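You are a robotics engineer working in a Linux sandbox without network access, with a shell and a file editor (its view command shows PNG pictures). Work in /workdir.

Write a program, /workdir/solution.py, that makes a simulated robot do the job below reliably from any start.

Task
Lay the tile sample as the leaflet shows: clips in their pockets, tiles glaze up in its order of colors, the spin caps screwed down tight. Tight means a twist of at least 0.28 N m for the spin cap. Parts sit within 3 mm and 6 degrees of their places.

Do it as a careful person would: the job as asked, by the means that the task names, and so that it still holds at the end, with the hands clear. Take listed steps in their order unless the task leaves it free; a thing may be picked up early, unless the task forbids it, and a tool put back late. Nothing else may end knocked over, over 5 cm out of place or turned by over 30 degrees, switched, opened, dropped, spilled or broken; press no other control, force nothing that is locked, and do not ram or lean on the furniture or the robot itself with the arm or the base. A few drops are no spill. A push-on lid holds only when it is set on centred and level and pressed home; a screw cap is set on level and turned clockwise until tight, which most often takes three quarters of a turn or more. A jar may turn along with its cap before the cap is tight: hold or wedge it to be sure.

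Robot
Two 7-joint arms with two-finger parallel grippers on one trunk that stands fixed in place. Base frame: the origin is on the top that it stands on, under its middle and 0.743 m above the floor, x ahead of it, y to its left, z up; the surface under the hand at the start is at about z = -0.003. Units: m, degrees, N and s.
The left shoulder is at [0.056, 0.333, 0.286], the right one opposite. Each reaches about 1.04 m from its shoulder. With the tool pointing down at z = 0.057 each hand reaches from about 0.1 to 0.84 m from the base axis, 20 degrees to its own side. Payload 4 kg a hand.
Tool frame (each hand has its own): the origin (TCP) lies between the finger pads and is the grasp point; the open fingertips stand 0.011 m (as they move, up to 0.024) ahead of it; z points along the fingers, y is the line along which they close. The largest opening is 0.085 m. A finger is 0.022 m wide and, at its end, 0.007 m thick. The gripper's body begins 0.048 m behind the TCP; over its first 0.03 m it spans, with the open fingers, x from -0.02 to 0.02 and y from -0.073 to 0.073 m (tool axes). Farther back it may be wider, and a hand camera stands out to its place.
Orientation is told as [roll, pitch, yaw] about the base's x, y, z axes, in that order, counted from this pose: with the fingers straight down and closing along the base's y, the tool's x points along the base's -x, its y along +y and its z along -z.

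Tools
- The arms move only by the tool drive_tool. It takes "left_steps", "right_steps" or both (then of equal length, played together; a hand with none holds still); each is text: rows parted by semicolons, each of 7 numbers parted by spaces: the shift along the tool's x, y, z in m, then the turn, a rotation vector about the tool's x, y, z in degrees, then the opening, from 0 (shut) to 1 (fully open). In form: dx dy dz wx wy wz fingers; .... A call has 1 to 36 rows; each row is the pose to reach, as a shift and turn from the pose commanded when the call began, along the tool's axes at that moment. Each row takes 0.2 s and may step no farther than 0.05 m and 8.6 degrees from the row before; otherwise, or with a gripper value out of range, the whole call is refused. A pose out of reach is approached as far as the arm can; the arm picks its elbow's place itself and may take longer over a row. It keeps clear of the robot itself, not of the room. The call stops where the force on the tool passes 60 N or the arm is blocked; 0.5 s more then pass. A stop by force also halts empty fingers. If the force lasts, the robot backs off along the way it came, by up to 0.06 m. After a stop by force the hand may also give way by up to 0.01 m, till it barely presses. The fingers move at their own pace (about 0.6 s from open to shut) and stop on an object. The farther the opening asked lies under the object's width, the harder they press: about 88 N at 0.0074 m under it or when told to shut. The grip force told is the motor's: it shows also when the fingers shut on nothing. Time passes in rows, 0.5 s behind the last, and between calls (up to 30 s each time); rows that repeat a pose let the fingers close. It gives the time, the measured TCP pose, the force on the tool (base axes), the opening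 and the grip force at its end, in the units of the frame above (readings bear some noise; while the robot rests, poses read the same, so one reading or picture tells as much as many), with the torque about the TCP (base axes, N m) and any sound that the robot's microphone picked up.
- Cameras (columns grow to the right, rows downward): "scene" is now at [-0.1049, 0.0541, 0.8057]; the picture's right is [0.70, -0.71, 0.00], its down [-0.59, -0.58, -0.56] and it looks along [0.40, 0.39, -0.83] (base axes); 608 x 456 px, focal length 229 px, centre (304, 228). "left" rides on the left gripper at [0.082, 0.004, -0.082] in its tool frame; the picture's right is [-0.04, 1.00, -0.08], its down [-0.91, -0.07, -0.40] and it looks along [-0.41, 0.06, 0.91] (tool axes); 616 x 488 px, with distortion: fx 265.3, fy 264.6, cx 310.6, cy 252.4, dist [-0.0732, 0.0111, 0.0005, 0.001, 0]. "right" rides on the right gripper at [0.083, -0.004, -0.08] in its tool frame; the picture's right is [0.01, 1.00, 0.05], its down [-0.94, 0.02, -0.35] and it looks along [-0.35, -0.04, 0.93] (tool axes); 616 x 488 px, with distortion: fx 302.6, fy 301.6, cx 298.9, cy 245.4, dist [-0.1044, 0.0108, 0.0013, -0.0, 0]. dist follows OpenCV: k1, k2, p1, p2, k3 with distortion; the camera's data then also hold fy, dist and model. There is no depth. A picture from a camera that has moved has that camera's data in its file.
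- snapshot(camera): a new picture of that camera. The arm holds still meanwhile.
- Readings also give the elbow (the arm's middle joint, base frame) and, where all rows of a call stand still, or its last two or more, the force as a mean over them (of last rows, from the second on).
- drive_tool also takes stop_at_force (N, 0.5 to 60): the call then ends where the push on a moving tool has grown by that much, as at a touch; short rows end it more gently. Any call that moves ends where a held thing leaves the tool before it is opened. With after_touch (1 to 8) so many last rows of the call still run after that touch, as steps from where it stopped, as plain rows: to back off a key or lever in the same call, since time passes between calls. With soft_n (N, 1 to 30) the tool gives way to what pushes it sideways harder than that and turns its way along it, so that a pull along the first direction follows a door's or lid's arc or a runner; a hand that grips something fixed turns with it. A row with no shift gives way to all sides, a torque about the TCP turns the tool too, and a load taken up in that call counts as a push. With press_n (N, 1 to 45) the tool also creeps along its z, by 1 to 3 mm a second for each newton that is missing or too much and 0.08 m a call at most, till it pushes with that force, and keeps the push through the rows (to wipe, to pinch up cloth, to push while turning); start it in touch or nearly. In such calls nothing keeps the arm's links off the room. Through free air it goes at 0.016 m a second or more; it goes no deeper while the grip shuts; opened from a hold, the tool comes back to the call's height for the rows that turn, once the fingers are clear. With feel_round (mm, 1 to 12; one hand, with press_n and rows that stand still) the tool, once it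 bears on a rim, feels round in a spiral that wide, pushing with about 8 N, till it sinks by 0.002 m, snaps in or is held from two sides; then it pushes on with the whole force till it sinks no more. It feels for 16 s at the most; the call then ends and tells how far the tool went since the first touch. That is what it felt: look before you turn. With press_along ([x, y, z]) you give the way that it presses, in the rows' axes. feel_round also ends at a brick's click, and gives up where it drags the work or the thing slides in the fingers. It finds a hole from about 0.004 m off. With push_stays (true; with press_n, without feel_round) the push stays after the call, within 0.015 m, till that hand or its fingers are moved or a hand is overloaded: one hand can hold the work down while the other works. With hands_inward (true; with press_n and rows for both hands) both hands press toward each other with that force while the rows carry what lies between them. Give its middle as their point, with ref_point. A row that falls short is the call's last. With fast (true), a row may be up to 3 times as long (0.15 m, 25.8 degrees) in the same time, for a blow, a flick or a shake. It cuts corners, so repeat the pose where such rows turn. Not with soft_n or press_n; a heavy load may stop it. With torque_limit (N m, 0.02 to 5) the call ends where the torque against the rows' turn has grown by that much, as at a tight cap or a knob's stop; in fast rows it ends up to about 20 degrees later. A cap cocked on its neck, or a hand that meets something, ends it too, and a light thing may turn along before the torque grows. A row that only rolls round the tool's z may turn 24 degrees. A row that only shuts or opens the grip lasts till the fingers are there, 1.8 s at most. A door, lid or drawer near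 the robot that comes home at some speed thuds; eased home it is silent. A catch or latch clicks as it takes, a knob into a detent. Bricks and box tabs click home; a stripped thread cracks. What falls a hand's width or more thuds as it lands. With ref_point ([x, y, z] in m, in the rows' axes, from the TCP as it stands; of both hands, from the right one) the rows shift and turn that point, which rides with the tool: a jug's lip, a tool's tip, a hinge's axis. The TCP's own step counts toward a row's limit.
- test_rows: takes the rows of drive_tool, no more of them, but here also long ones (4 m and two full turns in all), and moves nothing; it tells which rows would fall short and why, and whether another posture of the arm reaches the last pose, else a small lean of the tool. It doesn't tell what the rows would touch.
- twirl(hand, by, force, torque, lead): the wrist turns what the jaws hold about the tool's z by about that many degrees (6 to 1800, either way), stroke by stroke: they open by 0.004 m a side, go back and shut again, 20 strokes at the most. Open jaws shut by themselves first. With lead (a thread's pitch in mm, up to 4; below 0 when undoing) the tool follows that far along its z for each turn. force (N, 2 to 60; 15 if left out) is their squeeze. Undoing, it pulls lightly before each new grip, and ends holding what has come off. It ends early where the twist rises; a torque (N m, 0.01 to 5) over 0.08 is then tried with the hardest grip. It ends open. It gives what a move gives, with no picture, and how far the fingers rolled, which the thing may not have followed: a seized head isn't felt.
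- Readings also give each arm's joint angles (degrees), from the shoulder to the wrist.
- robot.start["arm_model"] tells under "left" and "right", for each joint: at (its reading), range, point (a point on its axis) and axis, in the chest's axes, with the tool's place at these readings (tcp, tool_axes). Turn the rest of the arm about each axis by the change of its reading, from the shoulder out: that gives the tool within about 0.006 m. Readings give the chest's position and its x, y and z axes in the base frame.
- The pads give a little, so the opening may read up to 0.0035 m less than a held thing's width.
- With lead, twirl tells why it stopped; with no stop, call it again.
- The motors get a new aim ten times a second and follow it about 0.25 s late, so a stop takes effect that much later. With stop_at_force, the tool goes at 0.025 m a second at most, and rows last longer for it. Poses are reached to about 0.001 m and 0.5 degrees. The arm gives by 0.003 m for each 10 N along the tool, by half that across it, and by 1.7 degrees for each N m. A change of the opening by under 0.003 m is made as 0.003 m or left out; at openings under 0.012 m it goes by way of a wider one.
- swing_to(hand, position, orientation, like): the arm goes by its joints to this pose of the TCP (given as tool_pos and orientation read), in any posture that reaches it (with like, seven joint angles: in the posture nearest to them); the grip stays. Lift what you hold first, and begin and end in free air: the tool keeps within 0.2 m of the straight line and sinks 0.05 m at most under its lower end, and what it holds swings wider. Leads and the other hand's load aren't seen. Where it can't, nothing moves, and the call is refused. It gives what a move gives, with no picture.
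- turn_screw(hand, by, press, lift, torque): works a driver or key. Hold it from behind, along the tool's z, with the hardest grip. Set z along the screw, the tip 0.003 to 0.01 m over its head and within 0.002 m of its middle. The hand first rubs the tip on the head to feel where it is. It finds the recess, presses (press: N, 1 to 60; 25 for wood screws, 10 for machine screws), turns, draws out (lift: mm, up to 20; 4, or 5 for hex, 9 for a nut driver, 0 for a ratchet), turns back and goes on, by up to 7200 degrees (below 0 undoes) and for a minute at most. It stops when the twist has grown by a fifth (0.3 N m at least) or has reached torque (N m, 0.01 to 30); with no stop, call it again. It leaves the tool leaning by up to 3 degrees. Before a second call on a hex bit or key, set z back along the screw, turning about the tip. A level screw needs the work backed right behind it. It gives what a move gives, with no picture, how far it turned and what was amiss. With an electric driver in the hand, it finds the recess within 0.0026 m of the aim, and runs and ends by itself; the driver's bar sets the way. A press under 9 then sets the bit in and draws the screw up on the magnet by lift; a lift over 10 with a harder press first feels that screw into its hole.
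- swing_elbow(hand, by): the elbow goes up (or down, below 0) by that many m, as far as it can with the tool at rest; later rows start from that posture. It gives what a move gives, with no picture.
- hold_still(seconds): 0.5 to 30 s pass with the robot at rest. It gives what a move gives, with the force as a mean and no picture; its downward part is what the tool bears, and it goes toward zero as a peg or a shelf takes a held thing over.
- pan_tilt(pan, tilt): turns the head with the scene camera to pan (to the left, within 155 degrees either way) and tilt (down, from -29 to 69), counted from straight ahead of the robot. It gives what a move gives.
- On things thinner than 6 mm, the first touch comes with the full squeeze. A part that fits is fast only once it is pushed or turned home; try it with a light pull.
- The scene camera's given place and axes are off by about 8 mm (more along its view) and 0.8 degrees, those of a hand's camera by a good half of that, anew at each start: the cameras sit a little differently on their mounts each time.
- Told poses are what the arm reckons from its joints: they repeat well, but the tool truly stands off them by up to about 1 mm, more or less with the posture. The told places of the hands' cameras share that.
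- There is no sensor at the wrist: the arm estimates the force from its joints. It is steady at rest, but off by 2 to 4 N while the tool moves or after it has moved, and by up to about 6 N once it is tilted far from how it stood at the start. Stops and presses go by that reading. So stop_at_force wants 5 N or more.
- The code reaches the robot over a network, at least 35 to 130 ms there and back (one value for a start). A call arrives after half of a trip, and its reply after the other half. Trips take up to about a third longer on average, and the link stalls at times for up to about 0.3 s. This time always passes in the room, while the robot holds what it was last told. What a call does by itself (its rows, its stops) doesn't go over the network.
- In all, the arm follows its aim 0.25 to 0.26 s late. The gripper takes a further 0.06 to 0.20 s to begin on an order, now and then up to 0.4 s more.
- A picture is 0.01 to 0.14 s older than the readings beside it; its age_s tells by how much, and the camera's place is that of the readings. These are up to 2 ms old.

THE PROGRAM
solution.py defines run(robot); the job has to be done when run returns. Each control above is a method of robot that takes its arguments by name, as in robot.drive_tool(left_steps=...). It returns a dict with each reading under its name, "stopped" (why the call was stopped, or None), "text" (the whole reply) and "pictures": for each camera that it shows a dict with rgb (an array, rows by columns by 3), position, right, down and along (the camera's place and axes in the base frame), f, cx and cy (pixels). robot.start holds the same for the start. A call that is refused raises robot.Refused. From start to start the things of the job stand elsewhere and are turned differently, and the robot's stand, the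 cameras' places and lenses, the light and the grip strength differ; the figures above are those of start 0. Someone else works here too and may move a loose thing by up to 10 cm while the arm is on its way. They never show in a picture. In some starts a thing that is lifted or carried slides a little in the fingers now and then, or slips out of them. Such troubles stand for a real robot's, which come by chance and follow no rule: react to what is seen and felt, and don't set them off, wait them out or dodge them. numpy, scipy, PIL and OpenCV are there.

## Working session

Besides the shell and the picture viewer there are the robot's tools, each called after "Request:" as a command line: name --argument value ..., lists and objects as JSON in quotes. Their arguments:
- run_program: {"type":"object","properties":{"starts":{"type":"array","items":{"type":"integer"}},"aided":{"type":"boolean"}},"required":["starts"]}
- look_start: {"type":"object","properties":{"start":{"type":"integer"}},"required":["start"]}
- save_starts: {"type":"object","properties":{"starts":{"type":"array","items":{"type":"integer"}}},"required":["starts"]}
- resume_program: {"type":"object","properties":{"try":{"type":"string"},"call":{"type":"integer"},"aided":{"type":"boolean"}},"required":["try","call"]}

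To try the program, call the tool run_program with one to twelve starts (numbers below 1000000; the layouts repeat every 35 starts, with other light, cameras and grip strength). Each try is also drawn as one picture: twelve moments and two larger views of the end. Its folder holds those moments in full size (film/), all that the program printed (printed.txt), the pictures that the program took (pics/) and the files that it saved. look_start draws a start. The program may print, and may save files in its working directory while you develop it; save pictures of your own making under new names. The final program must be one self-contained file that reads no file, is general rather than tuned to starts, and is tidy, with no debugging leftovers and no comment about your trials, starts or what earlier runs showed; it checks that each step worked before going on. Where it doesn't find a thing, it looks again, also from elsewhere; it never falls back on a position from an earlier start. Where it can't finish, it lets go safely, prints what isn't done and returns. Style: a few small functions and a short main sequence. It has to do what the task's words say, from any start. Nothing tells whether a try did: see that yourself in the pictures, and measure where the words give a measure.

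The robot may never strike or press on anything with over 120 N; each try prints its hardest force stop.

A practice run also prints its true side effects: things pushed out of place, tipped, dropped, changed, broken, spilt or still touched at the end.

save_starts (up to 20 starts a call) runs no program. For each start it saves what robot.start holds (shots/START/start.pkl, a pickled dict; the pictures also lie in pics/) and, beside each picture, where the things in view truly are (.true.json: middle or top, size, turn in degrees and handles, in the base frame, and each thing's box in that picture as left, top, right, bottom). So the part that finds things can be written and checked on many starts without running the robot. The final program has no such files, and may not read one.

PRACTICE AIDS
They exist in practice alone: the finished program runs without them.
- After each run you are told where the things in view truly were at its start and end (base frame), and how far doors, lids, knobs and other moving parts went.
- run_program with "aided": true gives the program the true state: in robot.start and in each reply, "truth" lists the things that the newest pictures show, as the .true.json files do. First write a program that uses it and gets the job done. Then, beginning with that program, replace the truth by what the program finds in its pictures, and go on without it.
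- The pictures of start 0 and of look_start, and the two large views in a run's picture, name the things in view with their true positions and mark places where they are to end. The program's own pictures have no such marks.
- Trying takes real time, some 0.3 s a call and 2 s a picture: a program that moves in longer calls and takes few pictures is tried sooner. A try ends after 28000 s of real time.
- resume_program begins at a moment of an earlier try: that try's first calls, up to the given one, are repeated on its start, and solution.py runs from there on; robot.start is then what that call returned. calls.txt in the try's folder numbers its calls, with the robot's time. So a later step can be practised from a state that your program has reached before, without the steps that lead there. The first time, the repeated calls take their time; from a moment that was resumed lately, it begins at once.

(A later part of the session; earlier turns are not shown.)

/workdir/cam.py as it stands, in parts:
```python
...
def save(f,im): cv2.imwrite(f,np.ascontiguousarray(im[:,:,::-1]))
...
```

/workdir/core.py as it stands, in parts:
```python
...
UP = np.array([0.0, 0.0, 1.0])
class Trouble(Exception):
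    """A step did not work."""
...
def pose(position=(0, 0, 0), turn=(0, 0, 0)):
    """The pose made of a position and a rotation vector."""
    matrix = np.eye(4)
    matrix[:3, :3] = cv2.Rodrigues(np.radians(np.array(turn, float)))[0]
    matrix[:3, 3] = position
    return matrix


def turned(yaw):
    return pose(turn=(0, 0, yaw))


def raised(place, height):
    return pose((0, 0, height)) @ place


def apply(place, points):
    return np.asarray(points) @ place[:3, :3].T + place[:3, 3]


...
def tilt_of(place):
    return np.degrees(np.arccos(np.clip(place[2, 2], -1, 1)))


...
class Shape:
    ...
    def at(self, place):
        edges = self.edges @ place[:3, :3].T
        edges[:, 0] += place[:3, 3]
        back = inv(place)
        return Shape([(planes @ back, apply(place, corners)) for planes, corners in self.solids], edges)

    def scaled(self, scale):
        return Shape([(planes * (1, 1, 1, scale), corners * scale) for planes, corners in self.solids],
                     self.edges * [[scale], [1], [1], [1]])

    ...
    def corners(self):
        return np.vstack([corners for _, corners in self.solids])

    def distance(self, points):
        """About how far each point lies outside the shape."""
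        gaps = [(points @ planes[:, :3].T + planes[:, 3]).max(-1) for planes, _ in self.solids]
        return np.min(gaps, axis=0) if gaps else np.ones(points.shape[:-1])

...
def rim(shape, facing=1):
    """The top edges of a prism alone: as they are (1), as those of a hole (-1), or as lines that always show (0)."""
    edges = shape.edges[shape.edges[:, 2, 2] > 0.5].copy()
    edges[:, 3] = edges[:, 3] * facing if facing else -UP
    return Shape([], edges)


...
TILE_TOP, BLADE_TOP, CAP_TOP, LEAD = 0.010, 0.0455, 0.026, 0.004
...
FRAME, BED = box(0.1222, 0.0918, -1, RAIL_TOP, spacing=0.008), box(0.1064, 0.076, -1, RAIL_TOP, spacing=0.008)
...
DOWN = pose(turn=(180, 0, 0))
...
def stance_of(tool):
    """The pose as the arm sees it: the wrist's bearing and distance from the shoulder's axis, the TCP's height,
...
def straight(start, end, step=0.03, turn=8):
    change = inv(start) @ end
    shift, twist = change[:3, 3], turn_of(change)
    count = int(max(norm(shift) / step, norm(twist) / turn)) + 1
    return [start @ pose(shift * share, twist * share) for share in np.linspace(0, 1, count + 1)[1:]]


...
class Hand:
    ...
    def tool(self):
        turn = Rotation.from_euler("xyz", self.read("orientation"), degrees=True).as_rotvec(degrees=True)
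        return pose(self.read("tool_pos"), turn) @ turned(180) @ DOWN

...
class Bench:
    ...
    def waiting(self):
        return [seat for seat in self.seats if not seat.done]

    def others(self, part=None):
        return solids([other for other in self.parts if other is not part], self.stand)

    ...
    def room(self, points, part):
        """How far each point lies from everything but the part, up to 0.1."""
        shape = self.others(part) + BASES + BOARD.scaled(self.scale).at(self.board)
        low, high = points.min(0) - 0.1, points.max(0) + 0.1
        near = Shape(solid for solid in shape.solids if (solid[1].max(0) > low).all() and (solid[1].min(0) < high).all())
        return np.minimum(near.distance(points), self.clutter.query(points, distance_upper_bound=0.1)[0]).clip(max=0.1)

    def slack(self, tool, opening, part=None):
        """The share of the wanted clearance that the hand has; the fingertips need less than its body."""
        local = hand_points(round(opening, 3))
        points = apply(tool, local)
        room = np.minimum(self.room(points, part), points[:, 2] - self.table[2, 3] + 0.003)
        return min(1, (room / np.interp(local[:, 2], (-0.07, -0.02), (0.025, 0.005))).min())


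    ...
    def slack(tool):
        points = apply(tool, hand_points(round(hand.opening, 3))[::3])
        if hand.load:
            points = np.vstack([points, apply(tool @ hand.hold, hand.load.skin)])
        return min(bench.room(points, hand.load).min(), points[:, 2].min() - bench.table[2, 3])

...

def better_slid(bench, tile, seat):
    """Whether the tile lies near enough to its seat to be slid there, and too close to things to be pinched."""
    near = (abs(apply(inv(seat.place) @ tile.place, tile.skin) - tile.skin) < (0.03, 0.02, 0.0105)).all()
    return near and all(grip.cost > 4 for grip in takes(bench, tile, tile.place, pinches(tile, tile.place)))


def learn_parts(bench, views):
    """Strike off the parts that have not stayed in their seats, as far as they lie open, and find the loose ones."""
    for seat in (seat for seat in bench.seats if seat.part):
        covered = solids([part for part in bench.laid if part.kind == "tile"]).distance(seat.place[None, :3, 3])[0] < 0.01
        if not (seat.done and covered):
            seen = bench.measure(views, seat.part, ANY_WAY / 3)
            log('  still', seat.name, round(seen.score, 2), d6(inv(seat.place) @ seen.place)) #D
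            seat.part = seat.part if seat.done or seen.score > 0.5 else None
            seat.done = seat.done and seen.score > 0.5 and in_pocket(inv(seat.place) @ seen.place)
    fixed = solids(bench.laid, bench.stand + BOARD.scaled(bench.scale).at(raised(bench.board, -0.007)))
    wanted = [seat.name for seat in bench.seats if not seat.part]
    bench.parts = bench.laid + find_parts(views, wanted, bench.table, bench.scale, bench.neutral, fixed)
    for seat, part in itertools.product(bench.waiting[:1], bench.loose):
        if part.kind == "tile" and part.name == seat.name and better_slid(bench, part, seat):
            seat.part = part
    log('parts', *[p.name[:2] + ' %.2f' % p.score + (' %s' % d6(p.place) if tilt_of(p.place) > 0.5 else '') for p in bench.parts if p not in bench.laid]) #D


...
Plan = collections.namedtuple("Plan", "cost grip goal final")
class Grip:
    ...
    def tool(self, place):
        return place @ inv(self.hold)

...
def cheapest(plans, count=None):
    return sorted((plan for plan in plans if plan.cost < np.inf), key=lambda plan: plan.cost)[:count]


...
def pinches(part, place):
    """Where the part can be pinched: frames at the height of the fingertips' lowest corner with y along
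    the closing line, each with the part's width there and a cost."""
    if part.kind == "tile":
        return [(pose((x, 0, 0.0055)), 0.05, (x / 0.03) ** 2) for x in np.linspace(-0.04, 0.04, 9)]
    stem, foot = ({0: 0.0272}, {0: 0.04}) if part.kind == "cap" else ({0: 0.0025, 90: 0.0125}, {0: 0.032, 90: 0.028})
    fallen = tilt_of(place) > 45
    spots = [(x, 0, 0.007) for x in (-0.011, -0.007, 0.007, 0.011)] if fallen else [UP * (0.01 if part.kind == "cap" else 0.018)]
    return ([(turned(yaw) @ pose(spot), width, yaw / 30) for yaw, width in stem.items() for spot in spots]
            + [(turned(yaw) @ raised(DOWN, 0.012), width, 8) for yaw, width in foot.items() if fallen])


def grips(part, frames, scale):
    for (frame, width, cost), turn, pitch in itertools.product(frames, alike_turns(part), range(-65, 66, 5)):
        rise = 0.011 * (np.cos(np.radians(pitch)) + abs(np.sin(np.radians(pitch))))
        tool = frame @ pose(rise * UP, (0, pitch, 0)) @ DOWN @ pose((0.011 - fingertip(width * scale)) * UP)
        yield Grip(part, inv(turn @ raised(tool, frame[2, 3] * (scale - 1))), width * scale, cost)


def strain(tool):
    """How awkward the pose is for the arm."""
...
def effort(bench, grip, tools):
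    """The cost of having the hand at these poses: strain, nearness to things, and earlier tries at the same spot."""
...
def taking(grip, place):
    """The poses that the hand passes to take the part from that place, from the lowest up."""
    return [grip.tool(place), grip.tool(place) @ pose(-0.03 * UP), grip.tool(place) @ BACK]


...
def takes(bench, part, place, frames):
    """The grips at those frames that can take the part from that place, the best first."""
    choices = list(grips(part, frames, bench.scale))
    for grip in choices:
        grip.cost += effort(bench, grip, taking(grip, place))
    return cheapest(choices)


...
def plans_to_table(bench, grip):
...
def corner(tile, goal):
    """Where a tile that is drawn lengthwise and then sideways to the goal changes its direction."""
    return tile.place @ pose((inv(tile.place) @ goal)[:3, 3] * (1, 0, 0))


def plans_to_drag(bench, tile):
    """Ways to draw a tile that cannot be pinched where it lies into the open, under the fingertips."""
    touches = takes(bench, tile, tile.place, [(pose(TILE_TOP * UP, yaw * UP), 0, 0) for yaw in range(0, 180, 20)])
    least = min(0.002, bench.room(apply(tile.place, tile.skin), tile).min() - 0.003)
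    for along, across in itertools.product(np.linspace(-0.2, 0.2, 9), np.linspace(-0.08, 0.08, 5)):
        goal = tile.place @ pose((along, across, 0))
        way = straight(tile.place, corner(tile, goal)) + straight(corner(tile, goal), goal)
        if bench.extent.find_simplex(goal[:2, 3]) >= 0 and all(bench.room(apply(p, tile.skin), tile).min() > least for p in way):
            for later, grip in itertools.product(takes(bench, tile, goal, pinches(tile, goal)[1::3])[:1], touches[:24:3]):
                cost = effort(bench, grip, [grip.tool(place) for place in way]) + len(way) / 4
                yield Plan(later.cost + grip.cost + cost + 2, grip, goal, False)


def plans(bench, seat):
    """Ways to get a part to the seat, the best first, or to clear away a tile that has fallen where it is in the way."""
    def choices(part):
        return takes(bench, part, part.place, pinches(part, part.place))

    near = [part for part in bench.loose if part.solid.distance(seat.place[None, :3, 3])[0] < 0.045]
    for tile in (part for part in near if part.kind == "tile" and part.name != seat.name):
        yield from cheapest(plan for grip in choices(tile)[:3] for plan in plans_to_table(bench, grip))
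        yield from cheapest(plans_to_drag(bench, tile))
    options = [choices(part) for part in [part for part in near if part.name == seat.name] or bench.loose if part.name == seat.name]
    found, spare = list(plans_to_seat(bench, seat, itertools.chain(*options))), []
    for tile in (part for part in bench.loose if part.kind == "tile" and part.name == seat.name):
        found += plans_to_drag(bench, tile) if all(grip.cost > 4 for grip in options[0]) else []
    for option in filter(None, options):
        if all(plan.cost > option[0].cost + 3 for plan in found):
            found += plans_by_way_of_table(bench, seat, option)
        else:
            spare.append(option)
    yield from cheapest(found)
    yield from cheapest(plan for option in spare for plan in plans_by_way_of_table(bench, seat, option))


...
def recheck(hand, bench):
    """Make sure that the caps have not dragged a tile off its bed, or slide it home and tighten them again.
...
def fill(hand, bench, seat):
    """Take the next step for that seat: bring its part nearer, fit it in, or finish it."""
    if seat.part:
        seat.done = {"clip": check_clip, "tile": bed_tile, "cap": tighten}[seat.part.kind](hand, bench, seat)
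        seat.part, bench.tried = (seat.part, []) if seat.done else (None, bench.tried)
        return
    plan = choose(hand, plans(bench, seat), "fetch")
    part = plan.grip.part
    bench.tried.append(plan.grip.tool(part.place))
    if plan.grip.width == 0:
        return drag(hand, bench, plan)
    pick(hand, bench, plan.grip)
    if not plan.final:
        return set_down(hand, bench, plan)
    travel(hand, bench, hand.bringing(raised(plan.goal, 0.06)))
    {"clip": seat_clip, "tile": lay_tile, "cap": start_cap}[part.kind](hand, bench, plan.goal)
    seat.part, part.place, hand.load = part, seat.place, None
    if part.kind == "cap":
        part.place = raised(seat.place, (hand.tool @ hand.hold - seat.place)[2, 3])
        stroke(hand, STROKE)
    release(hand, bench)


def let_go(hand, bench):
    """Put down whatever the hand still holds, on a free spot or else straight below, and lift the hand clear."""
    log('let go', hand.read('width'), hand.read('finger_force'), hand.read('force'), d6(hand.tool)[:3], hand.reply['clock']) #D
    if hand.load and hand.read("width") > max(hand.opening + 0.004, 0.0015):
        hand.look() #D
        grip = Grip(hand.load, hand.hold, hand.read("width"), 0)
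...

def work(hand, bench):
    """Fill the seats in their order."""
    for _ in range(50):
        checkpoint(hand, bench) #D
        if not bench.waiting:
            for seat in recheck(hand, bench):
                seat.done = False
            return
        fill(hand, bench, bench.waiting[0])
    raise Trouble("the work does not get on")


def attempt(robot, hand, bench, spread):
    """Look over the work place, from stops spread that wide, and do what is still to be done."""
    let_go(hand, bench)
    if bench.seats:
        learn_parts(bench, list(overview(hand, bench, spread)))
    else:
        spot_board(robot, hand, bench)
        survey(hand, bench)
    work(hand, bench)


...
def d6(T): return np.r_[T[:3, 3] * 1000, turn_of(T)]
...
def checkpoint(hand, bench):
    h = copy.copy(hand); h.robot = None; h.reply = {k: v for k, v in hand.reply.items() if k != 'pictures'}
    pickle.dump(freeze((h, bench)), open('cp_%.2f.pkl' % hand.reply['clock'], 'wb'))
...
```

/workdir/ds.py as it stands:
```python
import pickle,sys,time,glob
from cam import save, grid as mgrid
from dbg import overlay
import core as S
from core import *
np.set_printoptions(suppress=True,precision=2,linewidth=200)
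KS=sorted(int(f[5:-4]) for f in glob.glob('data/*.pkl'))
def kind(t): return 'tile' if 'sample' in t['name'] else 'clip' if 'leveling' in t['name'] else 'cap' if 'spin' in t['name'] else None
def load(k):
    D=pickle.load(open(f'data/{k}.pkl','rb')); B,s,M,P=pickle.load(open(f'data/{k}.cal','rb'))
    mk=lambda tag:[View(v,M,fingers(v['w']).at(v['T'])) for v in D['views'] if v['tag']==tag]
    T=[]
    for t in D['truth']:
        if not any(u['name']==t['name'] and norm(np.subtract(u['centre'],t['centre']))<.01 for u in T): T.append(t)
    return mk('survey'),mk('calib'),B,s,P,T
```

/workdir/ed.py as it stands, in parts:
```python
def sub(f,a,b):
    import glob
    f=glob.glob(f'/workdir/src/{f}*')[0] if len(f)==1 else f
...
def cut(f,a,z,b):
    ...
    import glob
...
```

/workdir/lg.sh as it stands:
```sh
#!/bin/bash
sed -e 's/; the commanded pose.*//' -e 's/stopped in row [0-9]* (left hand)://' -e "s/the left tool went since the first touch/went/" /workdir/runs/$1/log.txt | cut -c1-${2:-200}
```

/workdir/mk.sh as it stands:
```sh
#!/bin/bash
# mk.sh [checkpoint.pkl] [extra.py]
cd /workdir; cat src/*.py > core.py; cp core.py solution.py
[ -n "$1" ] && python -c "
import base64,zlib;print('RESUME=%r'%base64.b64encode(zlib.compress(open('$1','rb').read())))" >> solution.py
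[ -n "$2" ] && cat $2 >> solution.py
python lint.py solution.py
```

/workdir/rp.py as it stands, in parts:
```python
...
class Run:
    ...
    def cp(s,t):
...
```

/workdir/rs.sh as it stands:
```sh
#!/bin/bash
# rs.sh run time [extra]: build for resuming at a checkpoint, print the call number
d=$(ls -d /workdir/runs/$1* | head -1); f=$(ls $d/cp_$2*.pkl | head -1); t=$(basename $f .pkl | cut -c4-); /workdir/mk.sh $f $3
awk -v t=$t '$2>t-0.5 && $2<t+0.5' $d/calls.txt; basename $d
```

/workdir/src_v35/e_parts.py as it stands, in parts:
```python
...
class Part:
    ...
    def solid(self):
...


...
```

```bash
cd /workdir && cat > t50.py <<'E'
from rp import *
r=Run('038_start94'); h,b=r.cp(346)
for p in b.loose: print(p.name,d6(p.place))
p=[p for p in b.loose if p.kind=='clip'][0]
print(b.scale, d6(b.table))
for g in grips(p,pinches(p,p.place),b.scale):
    T=taking(g,p.place)
    s=[b.slack(t,g.opening,p) for t in T]
    if min(s)>-0.3: print(round(g.width,4), round(np.degrees(np.arcsin(-g.hold[0,2]))), stance_of(T[0])*(1,1e3,1e3,1,1,1), np.round(s,2).tolist(), [round(strain(t),1) for t in T])
E
python t50.py; for r in 018_start59 019_start59 023_start24 030_start24; do echo $r; ./lg.sh $r 200 | grep -E "PLAN fetch clip|unreach|TROUBLE" | head -6; done
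```

```text
white tile [244.16 214.47  -5.88   0.    -0.    87.88]
orange tile [340.34 230.1   -5.84   0.    -0.    88.72]
blue tile [438.9  213.01  -5.81   0.    -0.    69.41]
green tile [ 62.2  208.01  -6.1   -0.    -0.   150.46]
clip [ 78.36  41.83  -5.86   0.    -0.   -43.63]
cap [142.65 -61.14  -5.8   -0.    -0.     3.73]
cap [ 159.71 -202.82   -5.83    0.     -0.      4.96]
cap [ 380.59 -295.14   -5.84    0.     -0.     18.89]
0.9494380340504095 [312.97  15.19  -5.86  -0.02  -0.03  -0.23]
0.0024 -65 [ -64.86  541.11   31.34 -158.78  -23.53   60.59] [0.28, 0.74, 1.0] [np.float64(13.2), np.float64(13.3), np.float64(13.4)]
0.0024 -60 [ -65.37  529.03   32.75 -158.27  -22.22   55.73] [0.01, 0.29, 1.0] [np.float64(12.2), np.float64(12.3), np.float64(12.4)]
0.0119 5 [-81.98 270.48  36.01 128.34  -3.92  -3.1 ] [-0.1, 0.24, 1.0] [np.float64(4.2), np.float64(4.2), np.float64(4.2)]
0.0119 10 [-77.04 254.13  36.68 123.41  -8.35  -5.51] [0.14, 0.37, 1.0] [np.float64(4.4), np.float64(4.4), inf]
0.0119 15 [-71.56 240.1   37.17 117.93 -13.25  -7.03] [0.38, 0.73, 1.0] [inf, inf, inf]
0.0119 20 [-65.61 228.77  37.46 111.98 -18.55  -7.49] [0.63, 1.0, 1.0] [inf, inf, inf]
0.0119 25 [-59.34 220.37  37.55 105.7  -24.07  -6.77] [0.72, 1.0, 1.0] [inf, inf, inf]
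0.0119 30 [-52.92 214.96  37.44  99.29 -29.61  -4.84] [0.76, 1.0, 1.0] [inf, inf, inf]
0.0119 35 [-46.59 212.43  37.12  92.96 -34.95  -1.81] [0.85, 1.0, 1.0] [inf, inf, inf]
0.0119 40 [-40.57 212.45  36.62  86.94 -39.94   2.14] [0.78, 1.0, 1.0] [inf, inf, inf]
0.0119 45 [-35.04 214.55  35.91  81.4  -44.49   6.73] [0.69, 1.0, 1.0] [inf, inf, inf]
0.0119 50 [-30.1  218.21  35.03  76.46 -48.61  11.7 ] [0.22, 0.61, 1.0] [inf, inf, inf]
0.0119 55 [-25.81 222.84  33.96  72.18 -52.36  16.83] [-0.25, 0.33, 0.87] [inf, inf, inf]
0.0119 -65 [ -19.22  232.98   31.31 -114.42  -59.19   26.87] [1, 1, 1] [inf, inf, np.float64(11.0)]
0.0119 -60 [ -22.19  227.92   32.71 -111.44  -55.85   21.93] [1, 1, 1] [inf, inf, np.float64(10.0)]
0.0119 -55 [ -25.81  222.84   33.96 -107.82  -52.36   16.83] [1, 1, 1] [inf, inf, inf]
0.0119 -50 [ -30.1   218.21   35.03 -103.54  -48.61   11.7 ] [1, 1, 1] [inf, inf, inf]
0.0119 -45 [-35.04 214.55  35.91 -98.6  -44.49   6.73] [0.85, 1.0, 1.0] [inf, inf, inf]
0.0119 -40 [-40.57 212.45  36.62 -93.06 -39.94   2.14] [0.88, 1.0, 1.0] [inf, inf, inf]
0.0119 -35 [-46.59 212.43  37.12 -87.04 -34.95  -1.81] [0.63, 1.0, 1.0] [inf, inf, inf]
0.0119 -30 [-52.92 214.96  37.44 -80.71 -29.61  -4.84] [0.32, 0.73, 1.0] [inf, inf, inf]
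0.0119 -25 [-59.34 220.37  37.55 -74.3  -24.07  -6.77] [0.02, 0.37, 0.83] [inf, inf, inf]
0.0119 -20 [-65.61 228.77  37.46 -68.02 -18.55  -7.49] [-0.27, 0.02, 0.39] [inf, inf, inf]
018_start59
019_start59
023_start24
030_start24
PLAN fetch clip final 0.0 0.1 w 0.0024 pitch 0 [-65.8 577.8 35.9 28.2 0.0 0.0] [-42.5 411.6 55.8 -47.8 -0.0 -0.0] 215.4 real 366
PLAN fetch clip final 0.1 0.1 w 0.0024 pitch 0 [-53.0 583.4 35.9 -43.1 0.0 -0.0] [-54.5 434.4 55.8 -35.7 -0.0 -0.0] 290.2 real 435
PLAN fetch clip STAGE 18.1 21.9 w 0.0024 pitch -65 [-64.3 539.1 32.0 -157.9 -24.4 60.2] [-80.9 364.9 39.7 -39.1 -17.7 -21.7] 333.2 real 473
TROUBLE the clip has slipped 358.5
PLAN fetch clip final 0.0 0.1 w 0.0024 pitch 0 [-90.7 467.8 35.9 -27.8 0.0 -0.0] [-54.0 343.0 55.7 -36.2 -0.0 -0.0] 468.1 real 613
  unreachable (row 17: the arm would meet the other arm; short by 0.016 m and 7.0 degrees; another posture of the arm reache 12sed: can't read /workdir/runs/018_start59/log.txt: No such file or directory
sed: can't read /workdir/runs/019_start59/log.txt: No such file or directory
sed: can't read /workdir/runs/023_start24/log.txt: No such file or directory
```

```bash
cd /workdir && ls runs/038_start94/ runs/038_start94/film | head -40
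```

```text
runs/038_start94/:
calls.txt
cp_194.90.pkl
cp_292.70.pkl
cp_296.00.pkl
cp_342.00.pkl
cp_345.80.pkl
cp_415.80.pkl
cp_529.90.pkl
film
film.png
log.txt
looks.txt
pics
printed.txt
solution.py

runs/038_start94/film:
00_0s.png
01_30s.png
02_53s.png
03_75s.png
04_101s.png
05_135s.png
06_163s.png
07_226s.png
08_288s.png
09_356s.png
10_471s.png
11_570s.png
```

View /workdir/runs/038_start94/film/09_356s.png

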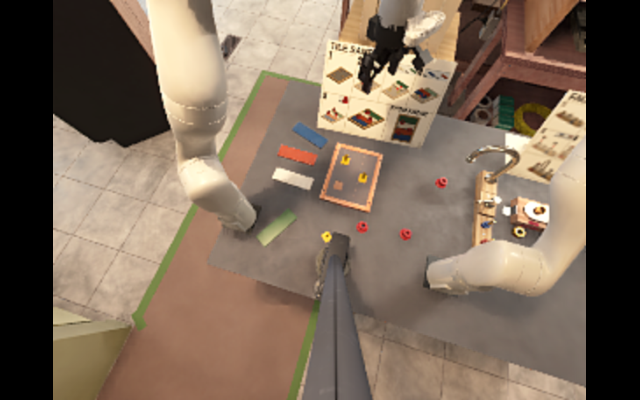

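```bash
cd /workdir && cat > t50.py <<'E'
from rp import *
r=Run('038_start94'); h,b=r.cp(346)
p=[p for p in b.loose if p.kind=='clip'][0]
for skew in (-25,-15,0,10,15,20,25,30,40):
  P=p.place@turned(skew)
  print(skew,[ (round(g.width,3), round(np.degrees(np.arcsin(-g.hold[0,2]))), round(g.cost,1), np.round(stance_of(g.tool(P))[[0,1,3]]*(1,1e3,1)).tolist()) for g in takes(b,p,P,pinches(p,P))[:3]])
E
python t50.py | sed 's/np.float64//g'
```

```text
-25 [((0.012), 25, (4.8), [-59.0, 279.0, 80.0]), ((0.012), 30, (5.0), [-54.0, 285.0, 75.0]), ((0.012), 35, (5.3), [-49.0, 292.0, 71.0])]
-15 [((0.012), 30, (5.7), [-53.0, 257.0, 84.0]), ((0.012), 25, (5.9), [-58.0, 256.0, 90.0]), ((0.012), 35, (5.9), [-47.0, 261.0, 79.0])]
0 [((0.002), -65, (18.4), [-65.0, 541.0, -159.0])]
10 [((0.002), -65, (14.6), [-60.0, 521.0, -154.0]), ((0.002), -60, (15.0), [-60.0, 509.0, -153.0]), ((0.002), -55, (17.5), [-61.0, 496.0, -152.0])]
15 [((0.002), -65, (13.4), [-57.0, 509.0, -151.0]), ((0.002), -60, (13.8), [-58.0, 498.0, -151.0]), ((0.002), -55, (16.2), [-59.0, 484.0, -150.0])]
20 [((0.002), -60, (11.9), [-56.0, 485.0, -148.0]), ((0.002), -55, (12.2), [-57.0, 472.0, -147.0]), ((0.002), -50, (13.0), [-58.0, 458.0, -146.0])]
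25 [((0.002), -50, (10.3), [-55.0, 446.0, -143.0]), ((0.002), -55, (10.5), [-54.0, 459.0, -144.0]), ((0.002), -60, (11.6), [-53.0, 472.0, -145.0])]
30 [((0.002), 40, (6.3), [-57.0, 402.0, 43.0]), ((0.002), -45, (9.3), [-55.0, 418.0, -139.0]), ((0.002), -50, (9.5), [-53.0, 432.0, -140.0])]
40 [((0.002), 35, (2.7), [-56.0, 362.0, 52.0]), ((0.002), 30, (5.3), [-59.0, 348.0, 55.0]), ((0.002), 40, (6.4), [-53.0, 376.0, 50.0])]
```

```bash
cd /workdir && grep -h -A6 -E "PLAN fetch clip.* w 0.01[0-9]" runs/*/log.txt | cut -c1-150 | head -40; cat ed.py
```

```text
PLAN fetch clip final 5.4 10.0 w 0.0131 pitch 35 [-65.7 266.5 40.3 -7.5 4.6 34.7] [15.6 407.1 61.4 -10.4 6.4 34.4] 386.0 real 504
  seen clip 0.87 [0.1 -0.3 0.0 -0.0 -0.0 -0.9]
  seen clip 0.89 [-0.1 0.4 0.0 -0.0 0.0 0.3]
  gripped 0.0136 0.0131 [-0.3 -0.3 0.0 0.0 0.1 -0.1] [-1.0, -0.2, 1.5]
  held 0.86 [3.1 -0.2 -2.3 0.2 -2.6 -0.1] 4.0 0.0136 SLID
  held 0.86 [-0.1 -0.1 -0.1 0.0 0.3 0.0] 0.3 0.0136 
  press {} [4.1 3.8 3.2 -0.4 -0.1 -0.3] [0.8, 0.0, 9.0]
--
PLAN fetch clip final 3.2 3.5 w 0.013 pitch 10 [-67.5 336.2 41.6 40.2 -6.4 7.6] [-40.6 345.2 62.6 43.6 -6.9 7.2] 343.8 real 433
  seen clip 0.7 [-0.3 0.0 0.0 -0.0 -0.0 -0.1]
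  seen clip 0.69 [0.1 0.4 0.0 0.0 0.0 -0.2]
  gripped 0.0137 0.013 [-0.0 -0.4 -0.6 -0.4 -0.1 -0.0] [-0.3, 0.5, 0.7]
  held 0.85 [-0.4 -0.1 -0.3 0.1 4.0 -0.0] 3.0 0.0137 
  held 0.88 [-0.6 0.0 -0.4 -0.0 3.3 0.0] 2.4 0.0137 
  press {} [3.5 3.5 2.0 -0.0 0.1 -0.3] [-0.5, 0.3, 9.0]
--
PLAN fetch clip final 4.4 5.4 w 0.0135 pitch 20 [-16.3 257.1 41.7 28.7 -9.6 17.5] [13.6 331.4 63.1 -8.8 3.1 19.8] 295.1 real 410
  unreachable (row 19: the arm would meet the robot's body; short by 0.006 m and 144.0 degrees; another posture of the arm r 3
  seen clip 0.8 [0.3 0.3 0.0 -0.0 -0.0 -0.1]
  seen clip 0.77 [-0.2 -0.3 0.0 -0.0 0.0 0.1]
  gripped 0.0139 0.0135 [0.5 -0.4 0.1 -0.3 -0.1 0.0] [-0.1, 1.6, -0.2]
  held 0.84 [0.0 -0.1 -1.7 0.1 2.9 -0.0] 3.6 0.0139 SLID
  held 0.92 [-1.3 0.0 1.5 -0.0 0.0 0.0] 2.0 0.0139 
--
PLAN fetch clip final 5.2 9.1 w 0.0135 pitch 30 [138.2 258.0 41.6 2.6 -1.4 30.0] [28.0 348.6 63.1 -23.1 11.8 27.6] 448.6 real 598
  seen clip 0.8 [-0.2 -0.0 0.0 0.0 -0.0 0.9]
  seen clip 0.77 [0.1 0.3 0.0 0.0 -0.0 0.2]
  gripped 0.0139 0.0135 [0.0 0.1 -0.8 -0.3 0.4 0.2] [0.5, 2.0, 0.7]
  held 0.79 [2.7 0.1 -1.8 -0.0 -1.9 -0.0] 3.4 0.0139 
  held 0.88 [0.0 -0.1 -0.2 0.1 -0.5 -0.0] 0.5 0.0139 
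  press {} [4.2 3.7 2.3 0.2 -0.1 0.2] [0.5, 2.2, 7.7]
--
PLAN fetch clip final 5.4 9.9 w 0.0131 pitch 35 [-66.4 266.6 40.6 -7.6 4.7 34.7] [15.5 406.9 61.6 -10.4 6.3 34.4] 405.4 real 602
  seen clip 0.85 [0.1 0.3 0.0 0.0 0.0 0.0]
  seen clip 0.7 [0.2 -0.5 0.0 0.0 0.0 -0.1]
  gripped 0.0136 0.0131 [0.2 0.5 -0.2 0.0 -0.1 0.0] [1.0, -0.1, 1.5]
  held 0.8 [2.8 -0.0 -2.0 0.1 -2.7 -0.0] 3.6 0.0136 SLID
  held 0.76 [0.5 -0.0 -0.5 0.0 0.1 0.0] 0.7 0.0136 
  press {} [4.1 3.6 3.3 0.1 0.0 -0.1] [1.0, 2.1, 8.1]
--
def sub(f,a,b):
    import glob
    f=glob.glob(f'/workdir/src/{f}*')[0] if len(f)==1 else f
    s=open(f).read(); assert s.count(a)==1,(f,s.count(a),a); open(f,'w').write(s.replace(a,b))
def cut(f,a,z,b):
    "replace from a up to (not including) z"
    import glob
    f=glob.glob(f'/workdir/src/{f}*')[0] if len(f)==1 else f
    s=open(f).read(); assert s.count(a)==1,(f,s.count(a),a); i=s.index(a); j=s.index(z,i+len(a)) if z else len(s); open(f,'w').write(s[:i]+b+s[j:])
```

```bash
cd /workdir && python - <<'E'
from ed import *
cut('h','    stem, foot = (','def grips','''    if part.kind == "cap":
        stem, foot = [(0, 0.0272, 0)], [(0, 0.04)]
    else:
        stem, foot = [(0, 0.0025, 0), (90, 0.0125, 3), (65, 0.0124, 7), (115, 0.0124, 7)], [(0, 0.032), (90, 0.028)]
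    fallen = tilt_of(place) > 45
    spots = [(x, 0, 0.007) for x in (-0.011, -0.007, 0.007, 0.011)] if fallen else [UP * (0.01 if part.kind == "cap" else 0.018)]
    return ([(turned(yaw) @ pose(spot), width, cost) for yaw, width, cost in stem for spot in spots]
            + [(turned(yaw) @ raised(DOWN, 0.012), width, 8) for yaw, width in foot if fallen])


''')
E
./rs.sh 038_start94 345
```

```text
290 345.8 s hold_still
291 345.9 s snapshot
038_start94
```

Request:
resume_program --try "038_start94" --call 291 --aided true

```text
start 94: the program ran to its end; ended at 1758 s after 1028 calls; force stops 0; side effects: none; picture: runs/039_start94/film.png
truly, at the start (base frame, m): green sample tile middle [0.061, 0.207, -0.001], turned -30.0 degrees; white sample tile middle [0.243, 0.214, -0.001], turned 88.0 degrees; orange sample tile middle [0.34, 0.229, -0.001], turned -91.0 degrees; blue sample tile middle [0.438, 0.212, -0.001], turned 69.0 degrees; leveling clip middle [0.411, -0.135, 0.016], turned -96.0 degrees; leveling clip middle [0.078, 0.041, 0.016], turned -42.0 degrees; leveling clip middle [0.298, -0.196, 0.016], turned -37.0 degrees; spin cap middle [0.159, -0.203, 0.007], turned 98.0 degrees; spin cap middle [0.142, -0.062, 0.007], turned -66.0 degrees; spin cap middle [0.379, -0.295, 0.007], turned 177.0 degrees; gooseneck spout middle [0.421, -0.387, 0.102], turned 180.0 degrees; tile leaflet middle [0.584, 0.001, 0.122], turned -87.0 degrees; soap pump middle [0.318, -0.419, 0.04], turned -160.0 degrees; blue valve cartridge middle [0.256, -0.44, 0.034], turned -90.0 degrees; red valve cartridge middle [0.196, -0.44, 0.034], turned -90.0 degrees
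truly, at the end (base frame, m): green sample tile middle [0.389, 0.015, 0.013], turned -90.0 degrees; white sample tile middle [0.338, 0.015, 0.013], turned 91.0 degrees; orange sample tile middle [0.287, 0.015, 0.013], turned -91.0 degrees; blue sample tile middle [0.236, 0.015, 0.013], turned 90.0 degrees; leveling clip middle [0.312, -0.023, 0.028], turned -93.0 degrees; leveling clip middle [0.261, 0.053, 0.028], turned -94.0 degrees; spin cap middle [0.363, 0.053, 0.03], turned -143.0 degrees; spin cap middle [0.312, -0.023, 0.03], turned -13.0 degrees; spin cap middle [0.261, 0.053, 0.03], turned 7.0 degrees; tile leaflet middle [0.584, 0.001, 0.122], turned -87.0 degrees; bonnet nut middle [0.27, -0.557, 0.003], turned -101.0 degrees; gooseneck spout middle [0.421, -0.387, 0.102], turned 180.0 degrees; soap pump middle [0.318, -0.419, 0.04], turned -160.0 degrees; red valve cartridge middle [0.196, -0.44, 0.034], turned -90.0 degrees; blue valve cartridge middle [0.256, -0.44, 0.034], turned -90.0 degrees
Looking again, as the green tile is not where it was.
The tile sample is laid and the caps are tight.
```

```bash
cd /workdir && ./lg.sh 039_start94 190 | sed -n 1,45p
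```

```text
PLAN fetch clip final 8.8 10.3 w 0.0118 pitch 25 [-58.7 279.3 37.5 80.0 -24.6 4.3] [-45.8 466.6 57.4 20.6 -8.8 23.4] 346.8 real 222
  seen clip 0.81 [-0.1 -0.4 0.0 -0.0 0.0 1.7]
  seen clip 0.84 [0.2 -0.1 0.0 -0.0 0.0 0.1]
  gripped 0.0125 0.0118 [-0.2 -0.3 -0.7 -0.0 -0.3 -0.1] [1.1, -0.1, 3.1]
  held 0.83 [2.1 -0.2 -2.7 0.1 -0.2 -0.0] 3.4 0.0125 
  held 0.85 [1.7 -0.2 -2.2 0.1 -0.5 -0.0] 2.8 0.0125 
  press {} [4.6 3.6 2.0 -0.1 -0.1 -0.0] [0.5, -0.5, 8.3]
  press {} [0.4 -1.5 1.8 -0.3 -0.1 0.0] [-0.9, -0.4, 8.5]
  press {'feel_round': 2} [0.5 -1.2 -0.7 -0.6 0.5 -1.1] [0.9, 0.9, 6.6]
  AFTER clip 0.72 [-0.3 0.7 -0.3 -0.1 -0.5 1.0]
PLAN fetch green tile final 3.0 4.6 w 0.0475 pitch 25 [-54.4 250.3 22.9 24.8 -10.5 22.7] [-55.6 581.8 45.2 -34.6 14.2 20.5] 428.7 real 290
  seen green tile 1.0 [0.1 0.8 0.0 -0.0 -0.0 0.1]
  seen white tile -0.0 [-0.0 -0.3 0.0 0.0 -0.0 -0.6]
TROUBLE the green tile is not where it was 438.1
let go 0.0531 0.0 [-0.4, -0.5, 0.9] [104.0 183.6 54.0] 438.1
  still clip 0.67 [0.6 -0.5 -0.0 -0.0 0.2 0.6]
  still clip 0.67 [0.3 -0.5 -0.6 -0.3 -0.6 0.1]
  still clip 0.69 [0.1 0.3 -0.3 -0.8 0.0 0.5]
parts gr 1.00 wh 1.00 bl 1.00 or 0.96 ca 0.89 ca 0.87 ca 0.78
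PLAN fetch green tile final 5.0 5.6 w 0.0475 pitch 15 [-69.8 281.0 22.4 40.6 -9.8 11.4] [-51.8 531.6 44.6 -38.4 9.3 11.7] 532.8 real 389
  seen green tile 1.0 [0.4 0.4 0.0 -0.0 -0.0 0.1]
  seen green tile 0.95 [0.1 0.1 0.1 0.0 -0.0 -0.1]
  gripped 0.0472 0.0475 [0.1 -0.2 -0.2 0.2 -0.1 -0.2] [0.6, -1.2, 3.0]
  held 1.0 [0.2 -0.4 -0.1 0.1 0.0 -0.2] 0.6 0.0472 
  held 0.96 [0.3 -0.2 -0.2 0.0 -0.3 -0.1] 0.7 0.0472 
  square [-0.3 0.2 13.5 -0.2 0.1 0.3]
  touch [-0.4 -0.2 0.0 -0.0 0.0 0.1] [1.2, -0.1, -0.1]
  AFTER green tile 1.0 [-0.6 0.2 0.2 -0.3 0.3 0.2]
  probe 0.1 [-0.0 -0.0 0.0]
  probe -0.1 [-0.0 -0.0 0.0]
PLAN fetch white tile final 0.8 1.4 w 0.0475 pitch 15 [-47.6 268.5 22.6 -44.5 10.5 10.7] [-55.0 485.0 44.6 -35.2 8.7 12.2] 611.9 real 441
  seen white tile 1.0 [-0.7 0.3 0.1 0.0 -0.0 0.0]
  seen white tile 1.0 [-0.3 0.4 0.1 0.0 -0.0 -0.1]
  gripped 0.0472 0.0475 [-0.2 0.4 0.3 -0.1 -0.3 0.0] [0.5, -0.5, 1.4]
  held 0.9 [-0.1 -0.2 -0.5 0.2 -0.2 0.0] 1.0 0.0472 
  held 0.9 [-0.1 -0.3 -0.3 0.2 -0.2 -0.0] 0.8 0.0472 
  square [0.3 0.0 12.8 0.2 -0.0 -0.2]
  touch [-0.1 0.7 5.0 -0.2 0.1 -0.2] [0.5, 0.0, 2.8]
  AFTER white tile 1.0 [0.2 -0.7 0.7 -0.3 0.0 0.4]
  probe -0.1 [0.0 -0.0 -0.0]
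  probe -0.1 [-0.0 -0.0 0.0]
PLAN fetch orange tile final 0.1 0.1 w 0.0475 pitch 0 [-19.6 297.6 20.5 -71.7 0.0 0.0] [-54.1 388.1 42.4 -36.1 0.0 -0.0] 686.4 real 501
  seen orange tile 1.0 [-0.8 0.3 0.0 -0.0 -0.0 0.1]
  seen orange tile 0.96 [0.2 -0.1 0.0 -0.0 -0.0 -0.0]
  gripped 0.0477 0.0475 [0.2 0.3 0.3 -0.0 0.0 -0.1] [-0.5, 1.0, 3.6]
```

```bash
cd /workdir && cat > t51.py <<'E'
from rp import *
r=Run('039_start94'); 
import glob
print(sorted(os.listdir(r.d+'/pics'))[:30]); print([c for c in r.calls if 430<float(c[1])<440])
E
python t51.py
```

```text
Traceback (most recent call last):
  File "/workdir/t51.py", line 2, in <module>
    r=Run('039_start94');
  File "/workdir/rp.py", line 13, in __init__
    h,b=s.cp(0); n=[n for n,t in s.snaps if t<=h.reply['clock']+.5][-1]
                   ~~~~~~~~~~~~~~~~~~~~~~~~~~~~~~~~~~~~~~~~~~~~~~~~^^^^
IndexError: list index out of range
```

```bash
cd /workdir && ls runs/039_start94/pics | head -24 | tr '\n' ' '; head -9 runs/039_start94/looks.txt | cut -c1-14; grep -c snapshot runs/039_start94/calls.txt; head -3 runs/039_start94/calls.txt
```

```text
1088_left.json 1088_left.png 1092_left.json 1092_left.png 1097_left.json 1097_left.png 1121_left.json 1121_left.png 1130_left.json 1130_left.png 1142_left.json 1142_left.png 1147_left.json 1147_left.png 1165_left.json 1165_left.png 1195_left.json 1195_left.png 1225_left.json 1225_left.png 1306_left.json 1306_left.png 1310_left.json 1310_left.png 356.4 0.0253 0
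360.6 0.0253 0
372.8 0.0125 0
378.9 0.0125 0
427.3 0.0851 0
434.7 0.0531 0
438.1 0.0531 0
447.4 0.0851 -
452.1 0.0851 0
124
1 2.2 s drive_tool
2 12.8 s swing_to
3 22.5 s swing_to
```

```bash
cd /workdir && python - <<'E'
import glob,os
from PIL import Image
f=sorted(glob.glob('runs/039_start94/pics/*_left.png'),key=lambda s:int(os.path.basename(s).split('_')[0])); print(f[:9])
im=Image.new('RGB',(616*3,488))
for k,x in enumerate(f[5:8]): im.paste(Image.open(x),(616*k,0))
im.resize((1386,366)).save('o.png')
E
```

```text
['runs/039_start94/pics/325_left.png', 'runs/039_start94/pics/333_left.png', 'runs/039_start94/pics/338_left.png', 'runs/039_start94/pics/350_left.png', 'runs/039_start94/pics/356_left.png', 'runs/039_start94/pics/388_left.png', 'runs/039_start94/pics/395_left.png', 'runs/039_start94/pics/399_left.png', 'runs/039_start94/pics/406_left.png']
```

View /workdir/o.png

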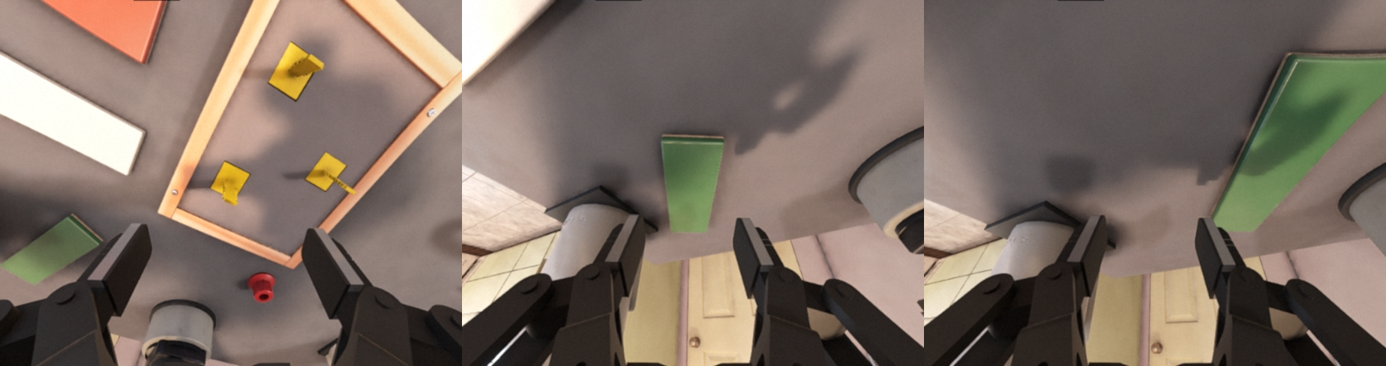

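```bash
cd /workdir && python - <<'E'
from ed import *
cut('g','def better_slid','def learn_parts','''def better_slid(bench, part, seat):
    """Whether the part is the seat's tile, near enough to be slid there and too close to things to be pinched."""
    near = (abs(apply(inv(seat.place) @ part.place, part.skin) - part.skin) < (0.03, 0.02, 0.0105)).all()
    return (part.kind == "tile" and part.name == seat.name and near
            and all(grip.cost > 4 for grip in takes(bench, part, part.place, pinches(part, part.place))))


''')
sub('g','''    for seat, part in itertools.product(bench.waiting[:1], bench.loose):
        if part.kind == "tile" and part.name == seat.name and better_slid(bench, part, seat):
            seat.part = part
''','')
cut('i','def work(hand','def attempt','''def work(hand, bench):
    """Fill the seats in their order."""
    for seat in bench.waiting:
        seat.part = next((part for part in bench.loose if better_slid(bench, part, seat)), seat.part)
        for _ in range(12):
            if not seat.done:
                checkpoint(hand, bench) #D
                fill(hand, bench, seat)
        if not seat.done:
            raise Trouble(f"the {seat.name} does not get into its seat")
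    checkpoint(hand, bench) #D
    for seat in recheck(hand, bench):
        seat.done = False


''')
cut('h','def plans_to_drag','    options = [choices','''def slides_freely(bench, tile, goal):
    """Whether the tile can be drawn to the goal without running into a rail, a part or anything else."""
    way = straight(tile.place, corner(tile, goal), 0.01) + straight(corner(tile, goal), goal, 0.01)
    stops = (bench.others(tile) + rim(BED).scaled(bench.scale).at(raised(bench.board, 0.0014))).edges[:, 0]
    stops = stops[tile.solid.distance(stops) > -0.002]
    least = min(0.002, bench.room(apply(tile.place, tile.skin), tile).min() - 0.003)
    return (all(tile.shape.distance(apply(inv(place), stops)).min() > -0.0035 for place in way)
            and all(bench.room(apply(place, tile.skin), tile).min() > least for place in way[::-3]))


def plans_to_drag(bench, tile):
    """Ways to draw a tile that cannot be pinched where it lies into the open, under the fingertips."""
    touches = takes(bench, tile, tile.place, [(pose(TILE_TOP * UP, yaw * UP), 0, 0) for yaw in range(0, 180, 20)])
    for along, across in itertools.product(np.linspace(-0.2, 0.2, 9), (-0.08, -0.04, -0.02, 0, 0.02, 0.04, 0.08)):
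        goal = tile.place @ pose((along, across, 0))
        way = straight(tile.place, corner(tile, goal)) + straight(corner(tile, goal), goal)
        if bench.extent.find_simplex(goal[:2, 3]) >= 0 and slides_freely(bench, tile, goal):
            for later, grip in itertools.product(takes(bench, tile, goal, pinches(tile, goal)[1::3])[:1], touches[:24:3]):
                cost = effort(bench, grip, [grip.tool(place) for place in way]) + len(way) / 4
                yield Plan(later.cost + grip.cost + cost + 2, grip, goal, False)


def plans(bench, seat):
    """Ways to get a part to the seat, the best first. Where another tile has fallen there, it is cleared away
    before, or else what hems it in."""
    def choices(part):
        return takes(bench, part, part.place, pinches(part, part.place))

    def aside(part):
        return cheapest(plan for grip in choices(part)[:3] for plan in plans_to_table(bench, grip))

    near = [part for part in bench.loose if part.solid.distance(seat.place[None, :3, 3])[0] < 0.045]
    for tile in (part for part in near if part.kind == "tile" and part.name != seat.name):
        yield from aside(tile)
        yield from cheapest(plans_to_drag(bench, tile))
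        for part in bench.loose:
            yield from aside(part) if part is not tile and tile.solid.distance(part.solid.corners()).min() < 0.02 else []
        if tile.solid.distance(seat.place[None, :3, 3])[0] < 0.015:
            return
''')
E
grep -n "def tile_guesses" -A18 src/e_parts.py | grep yaws; ./mk.sh; cat > t52.py <<'E'
from rp import *
r=Run('038_start46'); print([f.split('cp_')[1] for f in r.cps][-12:])
h,b=r.cp(1040); b.tried=[]
seat=b.waiting[0]
for p in b.loose: print(p.name, d6(inv(seat.place)@p.place))
for k in range(5):
    t0=time.time()
    P=list(itertools.islice(plans(b,seat),1))
    if not P: print('none'); break
    c,g,goal,fin=P[0]; print(g.part.name,round(g.width,4),fin,round(g.cost,1),round(c,1),d6(inv(g.part.place)@goal),round(time.time()-t0))
    if fin: break
    g.part.place=goal
E
python t52.py
```

```text
64-    best, yaws = np.max(scores, 0), 3 * np.argmax(scores, 0) + heading(level[:, 0])
66-    return [pose(point - 0.009 * scale * UP, yaw * UP) for point, yaw in zip(points[peaks], yaws[peaks])]
['905.30.pkl', '1014.30.pkl', '1036.30.pkl', '1102.90.pkl', '1237.20.pkl', '1329.00.pkl', '1464.10.pkl', '1555.00.pkl', '1698.40.pkl', '1789.00.pkl', '1922.30.pkl', '2019.70.pkl']
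clip [0.48 5.98 1.16 0.56 0.12 7.64]
blue tile [194.35 151.93 -11.6   -0.02  -0.02 -22.41]
orange tile [-37.26 -22.62   2.74   2.42   0.35  -0.77]
cap [-231.43   88.63  -11.65   -0.01   -0.03  -81.2 ]
cap [-318.11 -120.48  -11.57   -0.02   -0.02  -45.57]
cap [-169.45 -150.03  -11.51   -0.03    0.02  117.73]
clip 0.0023 False 0.5 1.0 [161.59 -17.52 -12.35  -0.5   -0.38 -57.64] 8
orange tile 0.0 False 0.1 4.4 [ 0. 40.  0. -0. -0. -0.] 8
orange tile 0.0463 False 1.4 2.2 [-321.45   87.78  -21.79   -1.64   -2.2   -89.21] 5
clip 0.0023 True 0.2 0.5 [ -96.9  -131.39   11.61    0.02    0.02   50.  ] 1
```

```bash
cd /workdir && ./rs.sh 038_start46 1036
```

```text
691 1036.3 s hold_still
692 1036.4 s snapshot
038_start46
```

Request:
resume_program --try "038_start46" --call 692 --aided true

```text
start 46: the program ran to its end; ended at 2333 s after 864 calls; force stops 0; side effects: none; picture: runs/040_start46/film.png
truly, at the start (base frame, m): green sample tile middle [0.377, 0.579, -0.002], turned 103.0 degrees; white sample tile middle [0.466, 0.518, -0.002], turned -78.0 degrees; orange sample tile middle [0.288, 0.571, -0.002], turned -73.0 degrees; blue sample tile middle [0.162, 0.589, -0.002], turned -113.0 degrees; leveling clip middle [0.29, 0.191, 0.015], turned 47.0 degrees; leveling clip middle [0.521, 0.067, 0.015], turned 7.0 degrees; leveling clip middle [0.168, 0.311, 0.015], turned 5.0 degrees; spin cap middle [0.225, 0.164, 0.006], turned 28.0 degrees; spin cap middle [0.463, 0.225, 0.006], turned 128.0 degrees; spin cap middle [0.434, 0.077, 0.006], turned 16.0 degrees; gooseneck spout middle [0.473, -0.043, 0.101], turned 180.0 degrees; soap pump middle [0.37, -0.076, 0.039], turned -160.0 degrees; blue valve cartridge middle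 [0.308, -0.097, 0.033], turned -90.0 degrees; red valve cartridge middle [0.248, -0.097, 0.033], turned -90.0 degrees; tile leaflet middle [0.632, 0.357, 0.132], turned -90.0 degrees; bonnet nut middle [0.262, -0.154, 0.002], turned -60.0 degrees
truly, at the end (base frame, m): green sample tile middle [0.438, 0.358, 0.012], turned 90.0 degrees; white sample tile middle [0.388, 0.357, 0.012], turned -90.0 degrees; orange sample tile middle [0.339, 0.358, 0.012], turned 89.0 degrees; blue sample tile middle [0.288, 0.358, 0.012], turned -90.0 degrees; leveling clip middle [0.413, 0.395, 0.026], turned 87.0 degrees; leveling clip middle [0.363, 0.321, 0.026], turned -93.0 degrees; leveling clip middle [0.314, 0.394, 0.026], turned 89.0 degrees; spin cap middle [0.363, 0.321, 0.028], turned 106.0 degrees; spin cap middle [0.413, 0.395, 0.028], turned -130.0 degrees; spin cap middle [0.314, 0.394, 0.028], turned 11.0 degrees; tile leaflet middle [0.632, 0.357, 0.132], turned -90.0 degrees; spout ring middle [0.263, -0.637, 0.003], turned -90.0 degrees; trim bell middle [0.353, -0.637, 0.01], turned -90.0 degrees
The tile sample is laid and the caps are tight.
```

```bash
cd /workdir && ./lg.sh 040_start46 150 | grep -E "PLAN|TROUBLE|!|~" | head -12; ./rs.sh 038_start36 554
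```

```text
PLAN fetch clip STAGE 0.5 1.0 w 0.0023 pitch 10 [26.5 272.5 48.1 71.2 -9.4 3.8] [42.6 389.2 35.4 -2.6 0.5 10.0] 1037.3 real 628
PLAN fetch orange tile STAGE 0.1 4.7 w 0.0 pitch 5 [7.8 318.5 41.6 21.5 -1.8 7.1] [9.0 279.0 43.3 20.3 -1.7 7.2] 1084.8 real 667
PLAN fetch orange tile STAGE 1.7 2.6 w 0.0463 pitch 10 [-5.9 251.3 37.1 -85.1 9.4 3.3] [-55.8 353.9 21.2 55.8 -8.3 5.6] 1115.9 real 690
PLAN fetch clip final 0.0 1.4 w 0.0023 pitch -5 [43.3 305.2 34.7 -3.3 -0.3 -5.0] [8.2 256.6 54.3 81.8 4.9 -0.7] 1161.4 real 720
PLAN fetch orange tile final 0.1 0.2 w 0.0463 pitch 0 [-63.9 325.9 19.6 63.9 -0.0 -0.0] [5.6 280.2 41.1 84.4 -0.0 0.0] 1248.8 real 799
PLAN fetch blue tile final 0.5 2.2 w 0.0463 pitch 15 [68.3 371.0 21.7 -0.7 0.2 15.0] [27.7 258.7 43.3 62.3 -13.3 7.0] 1326.6 real 856
PLAN fetch cap final 0.0 0.1 w 0.0252 pitch 0 [-14.6 417.3 26.3 -32.7 -0.0 0.0] [10.4 359.4 49.1 -40.4 -0.0 0.0] 1407.1 real 926
PLAN reach cap final 0 0.1 w 0.0252 pitch 0 [10.4 359.4 49.1 -40.4 -0.0 0.0] 1459.0 real 959
PLAN fetch cap final 0.2 0.5 w 0.0252 pitch 10 [-46.4 290.6 27.8 -4.8 0.8 10.0] [-8.1 346.8 50.7 -36.9 6.0 8.0] 1674.6 real 1146
PLAN reach cap final 0 0.1 w 0.0252 pitch 0 [-1.8 303.9 49.1 -43.2 -0.0 0.0] 1724.8 real 1181
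PLAN fetch cap final 0.7 1.3 w 0.0252 pitch 15 [-23.6 454.6 28.3 83.0 -14.9 1.8] [4.0 327.0 51.2 -34.0 8.4 12.5] 1945.1 real 1385
PLAN reach cap final 0 0.1 w 0.0252 pitch 5 [10.3 282.9 50.0 -40.3 3.2 3.8] 1993.1 real 1424
038_start36ls: cannot access '/workdir/runs/038_start36/cp_554*.pkl': No such file or directory
```

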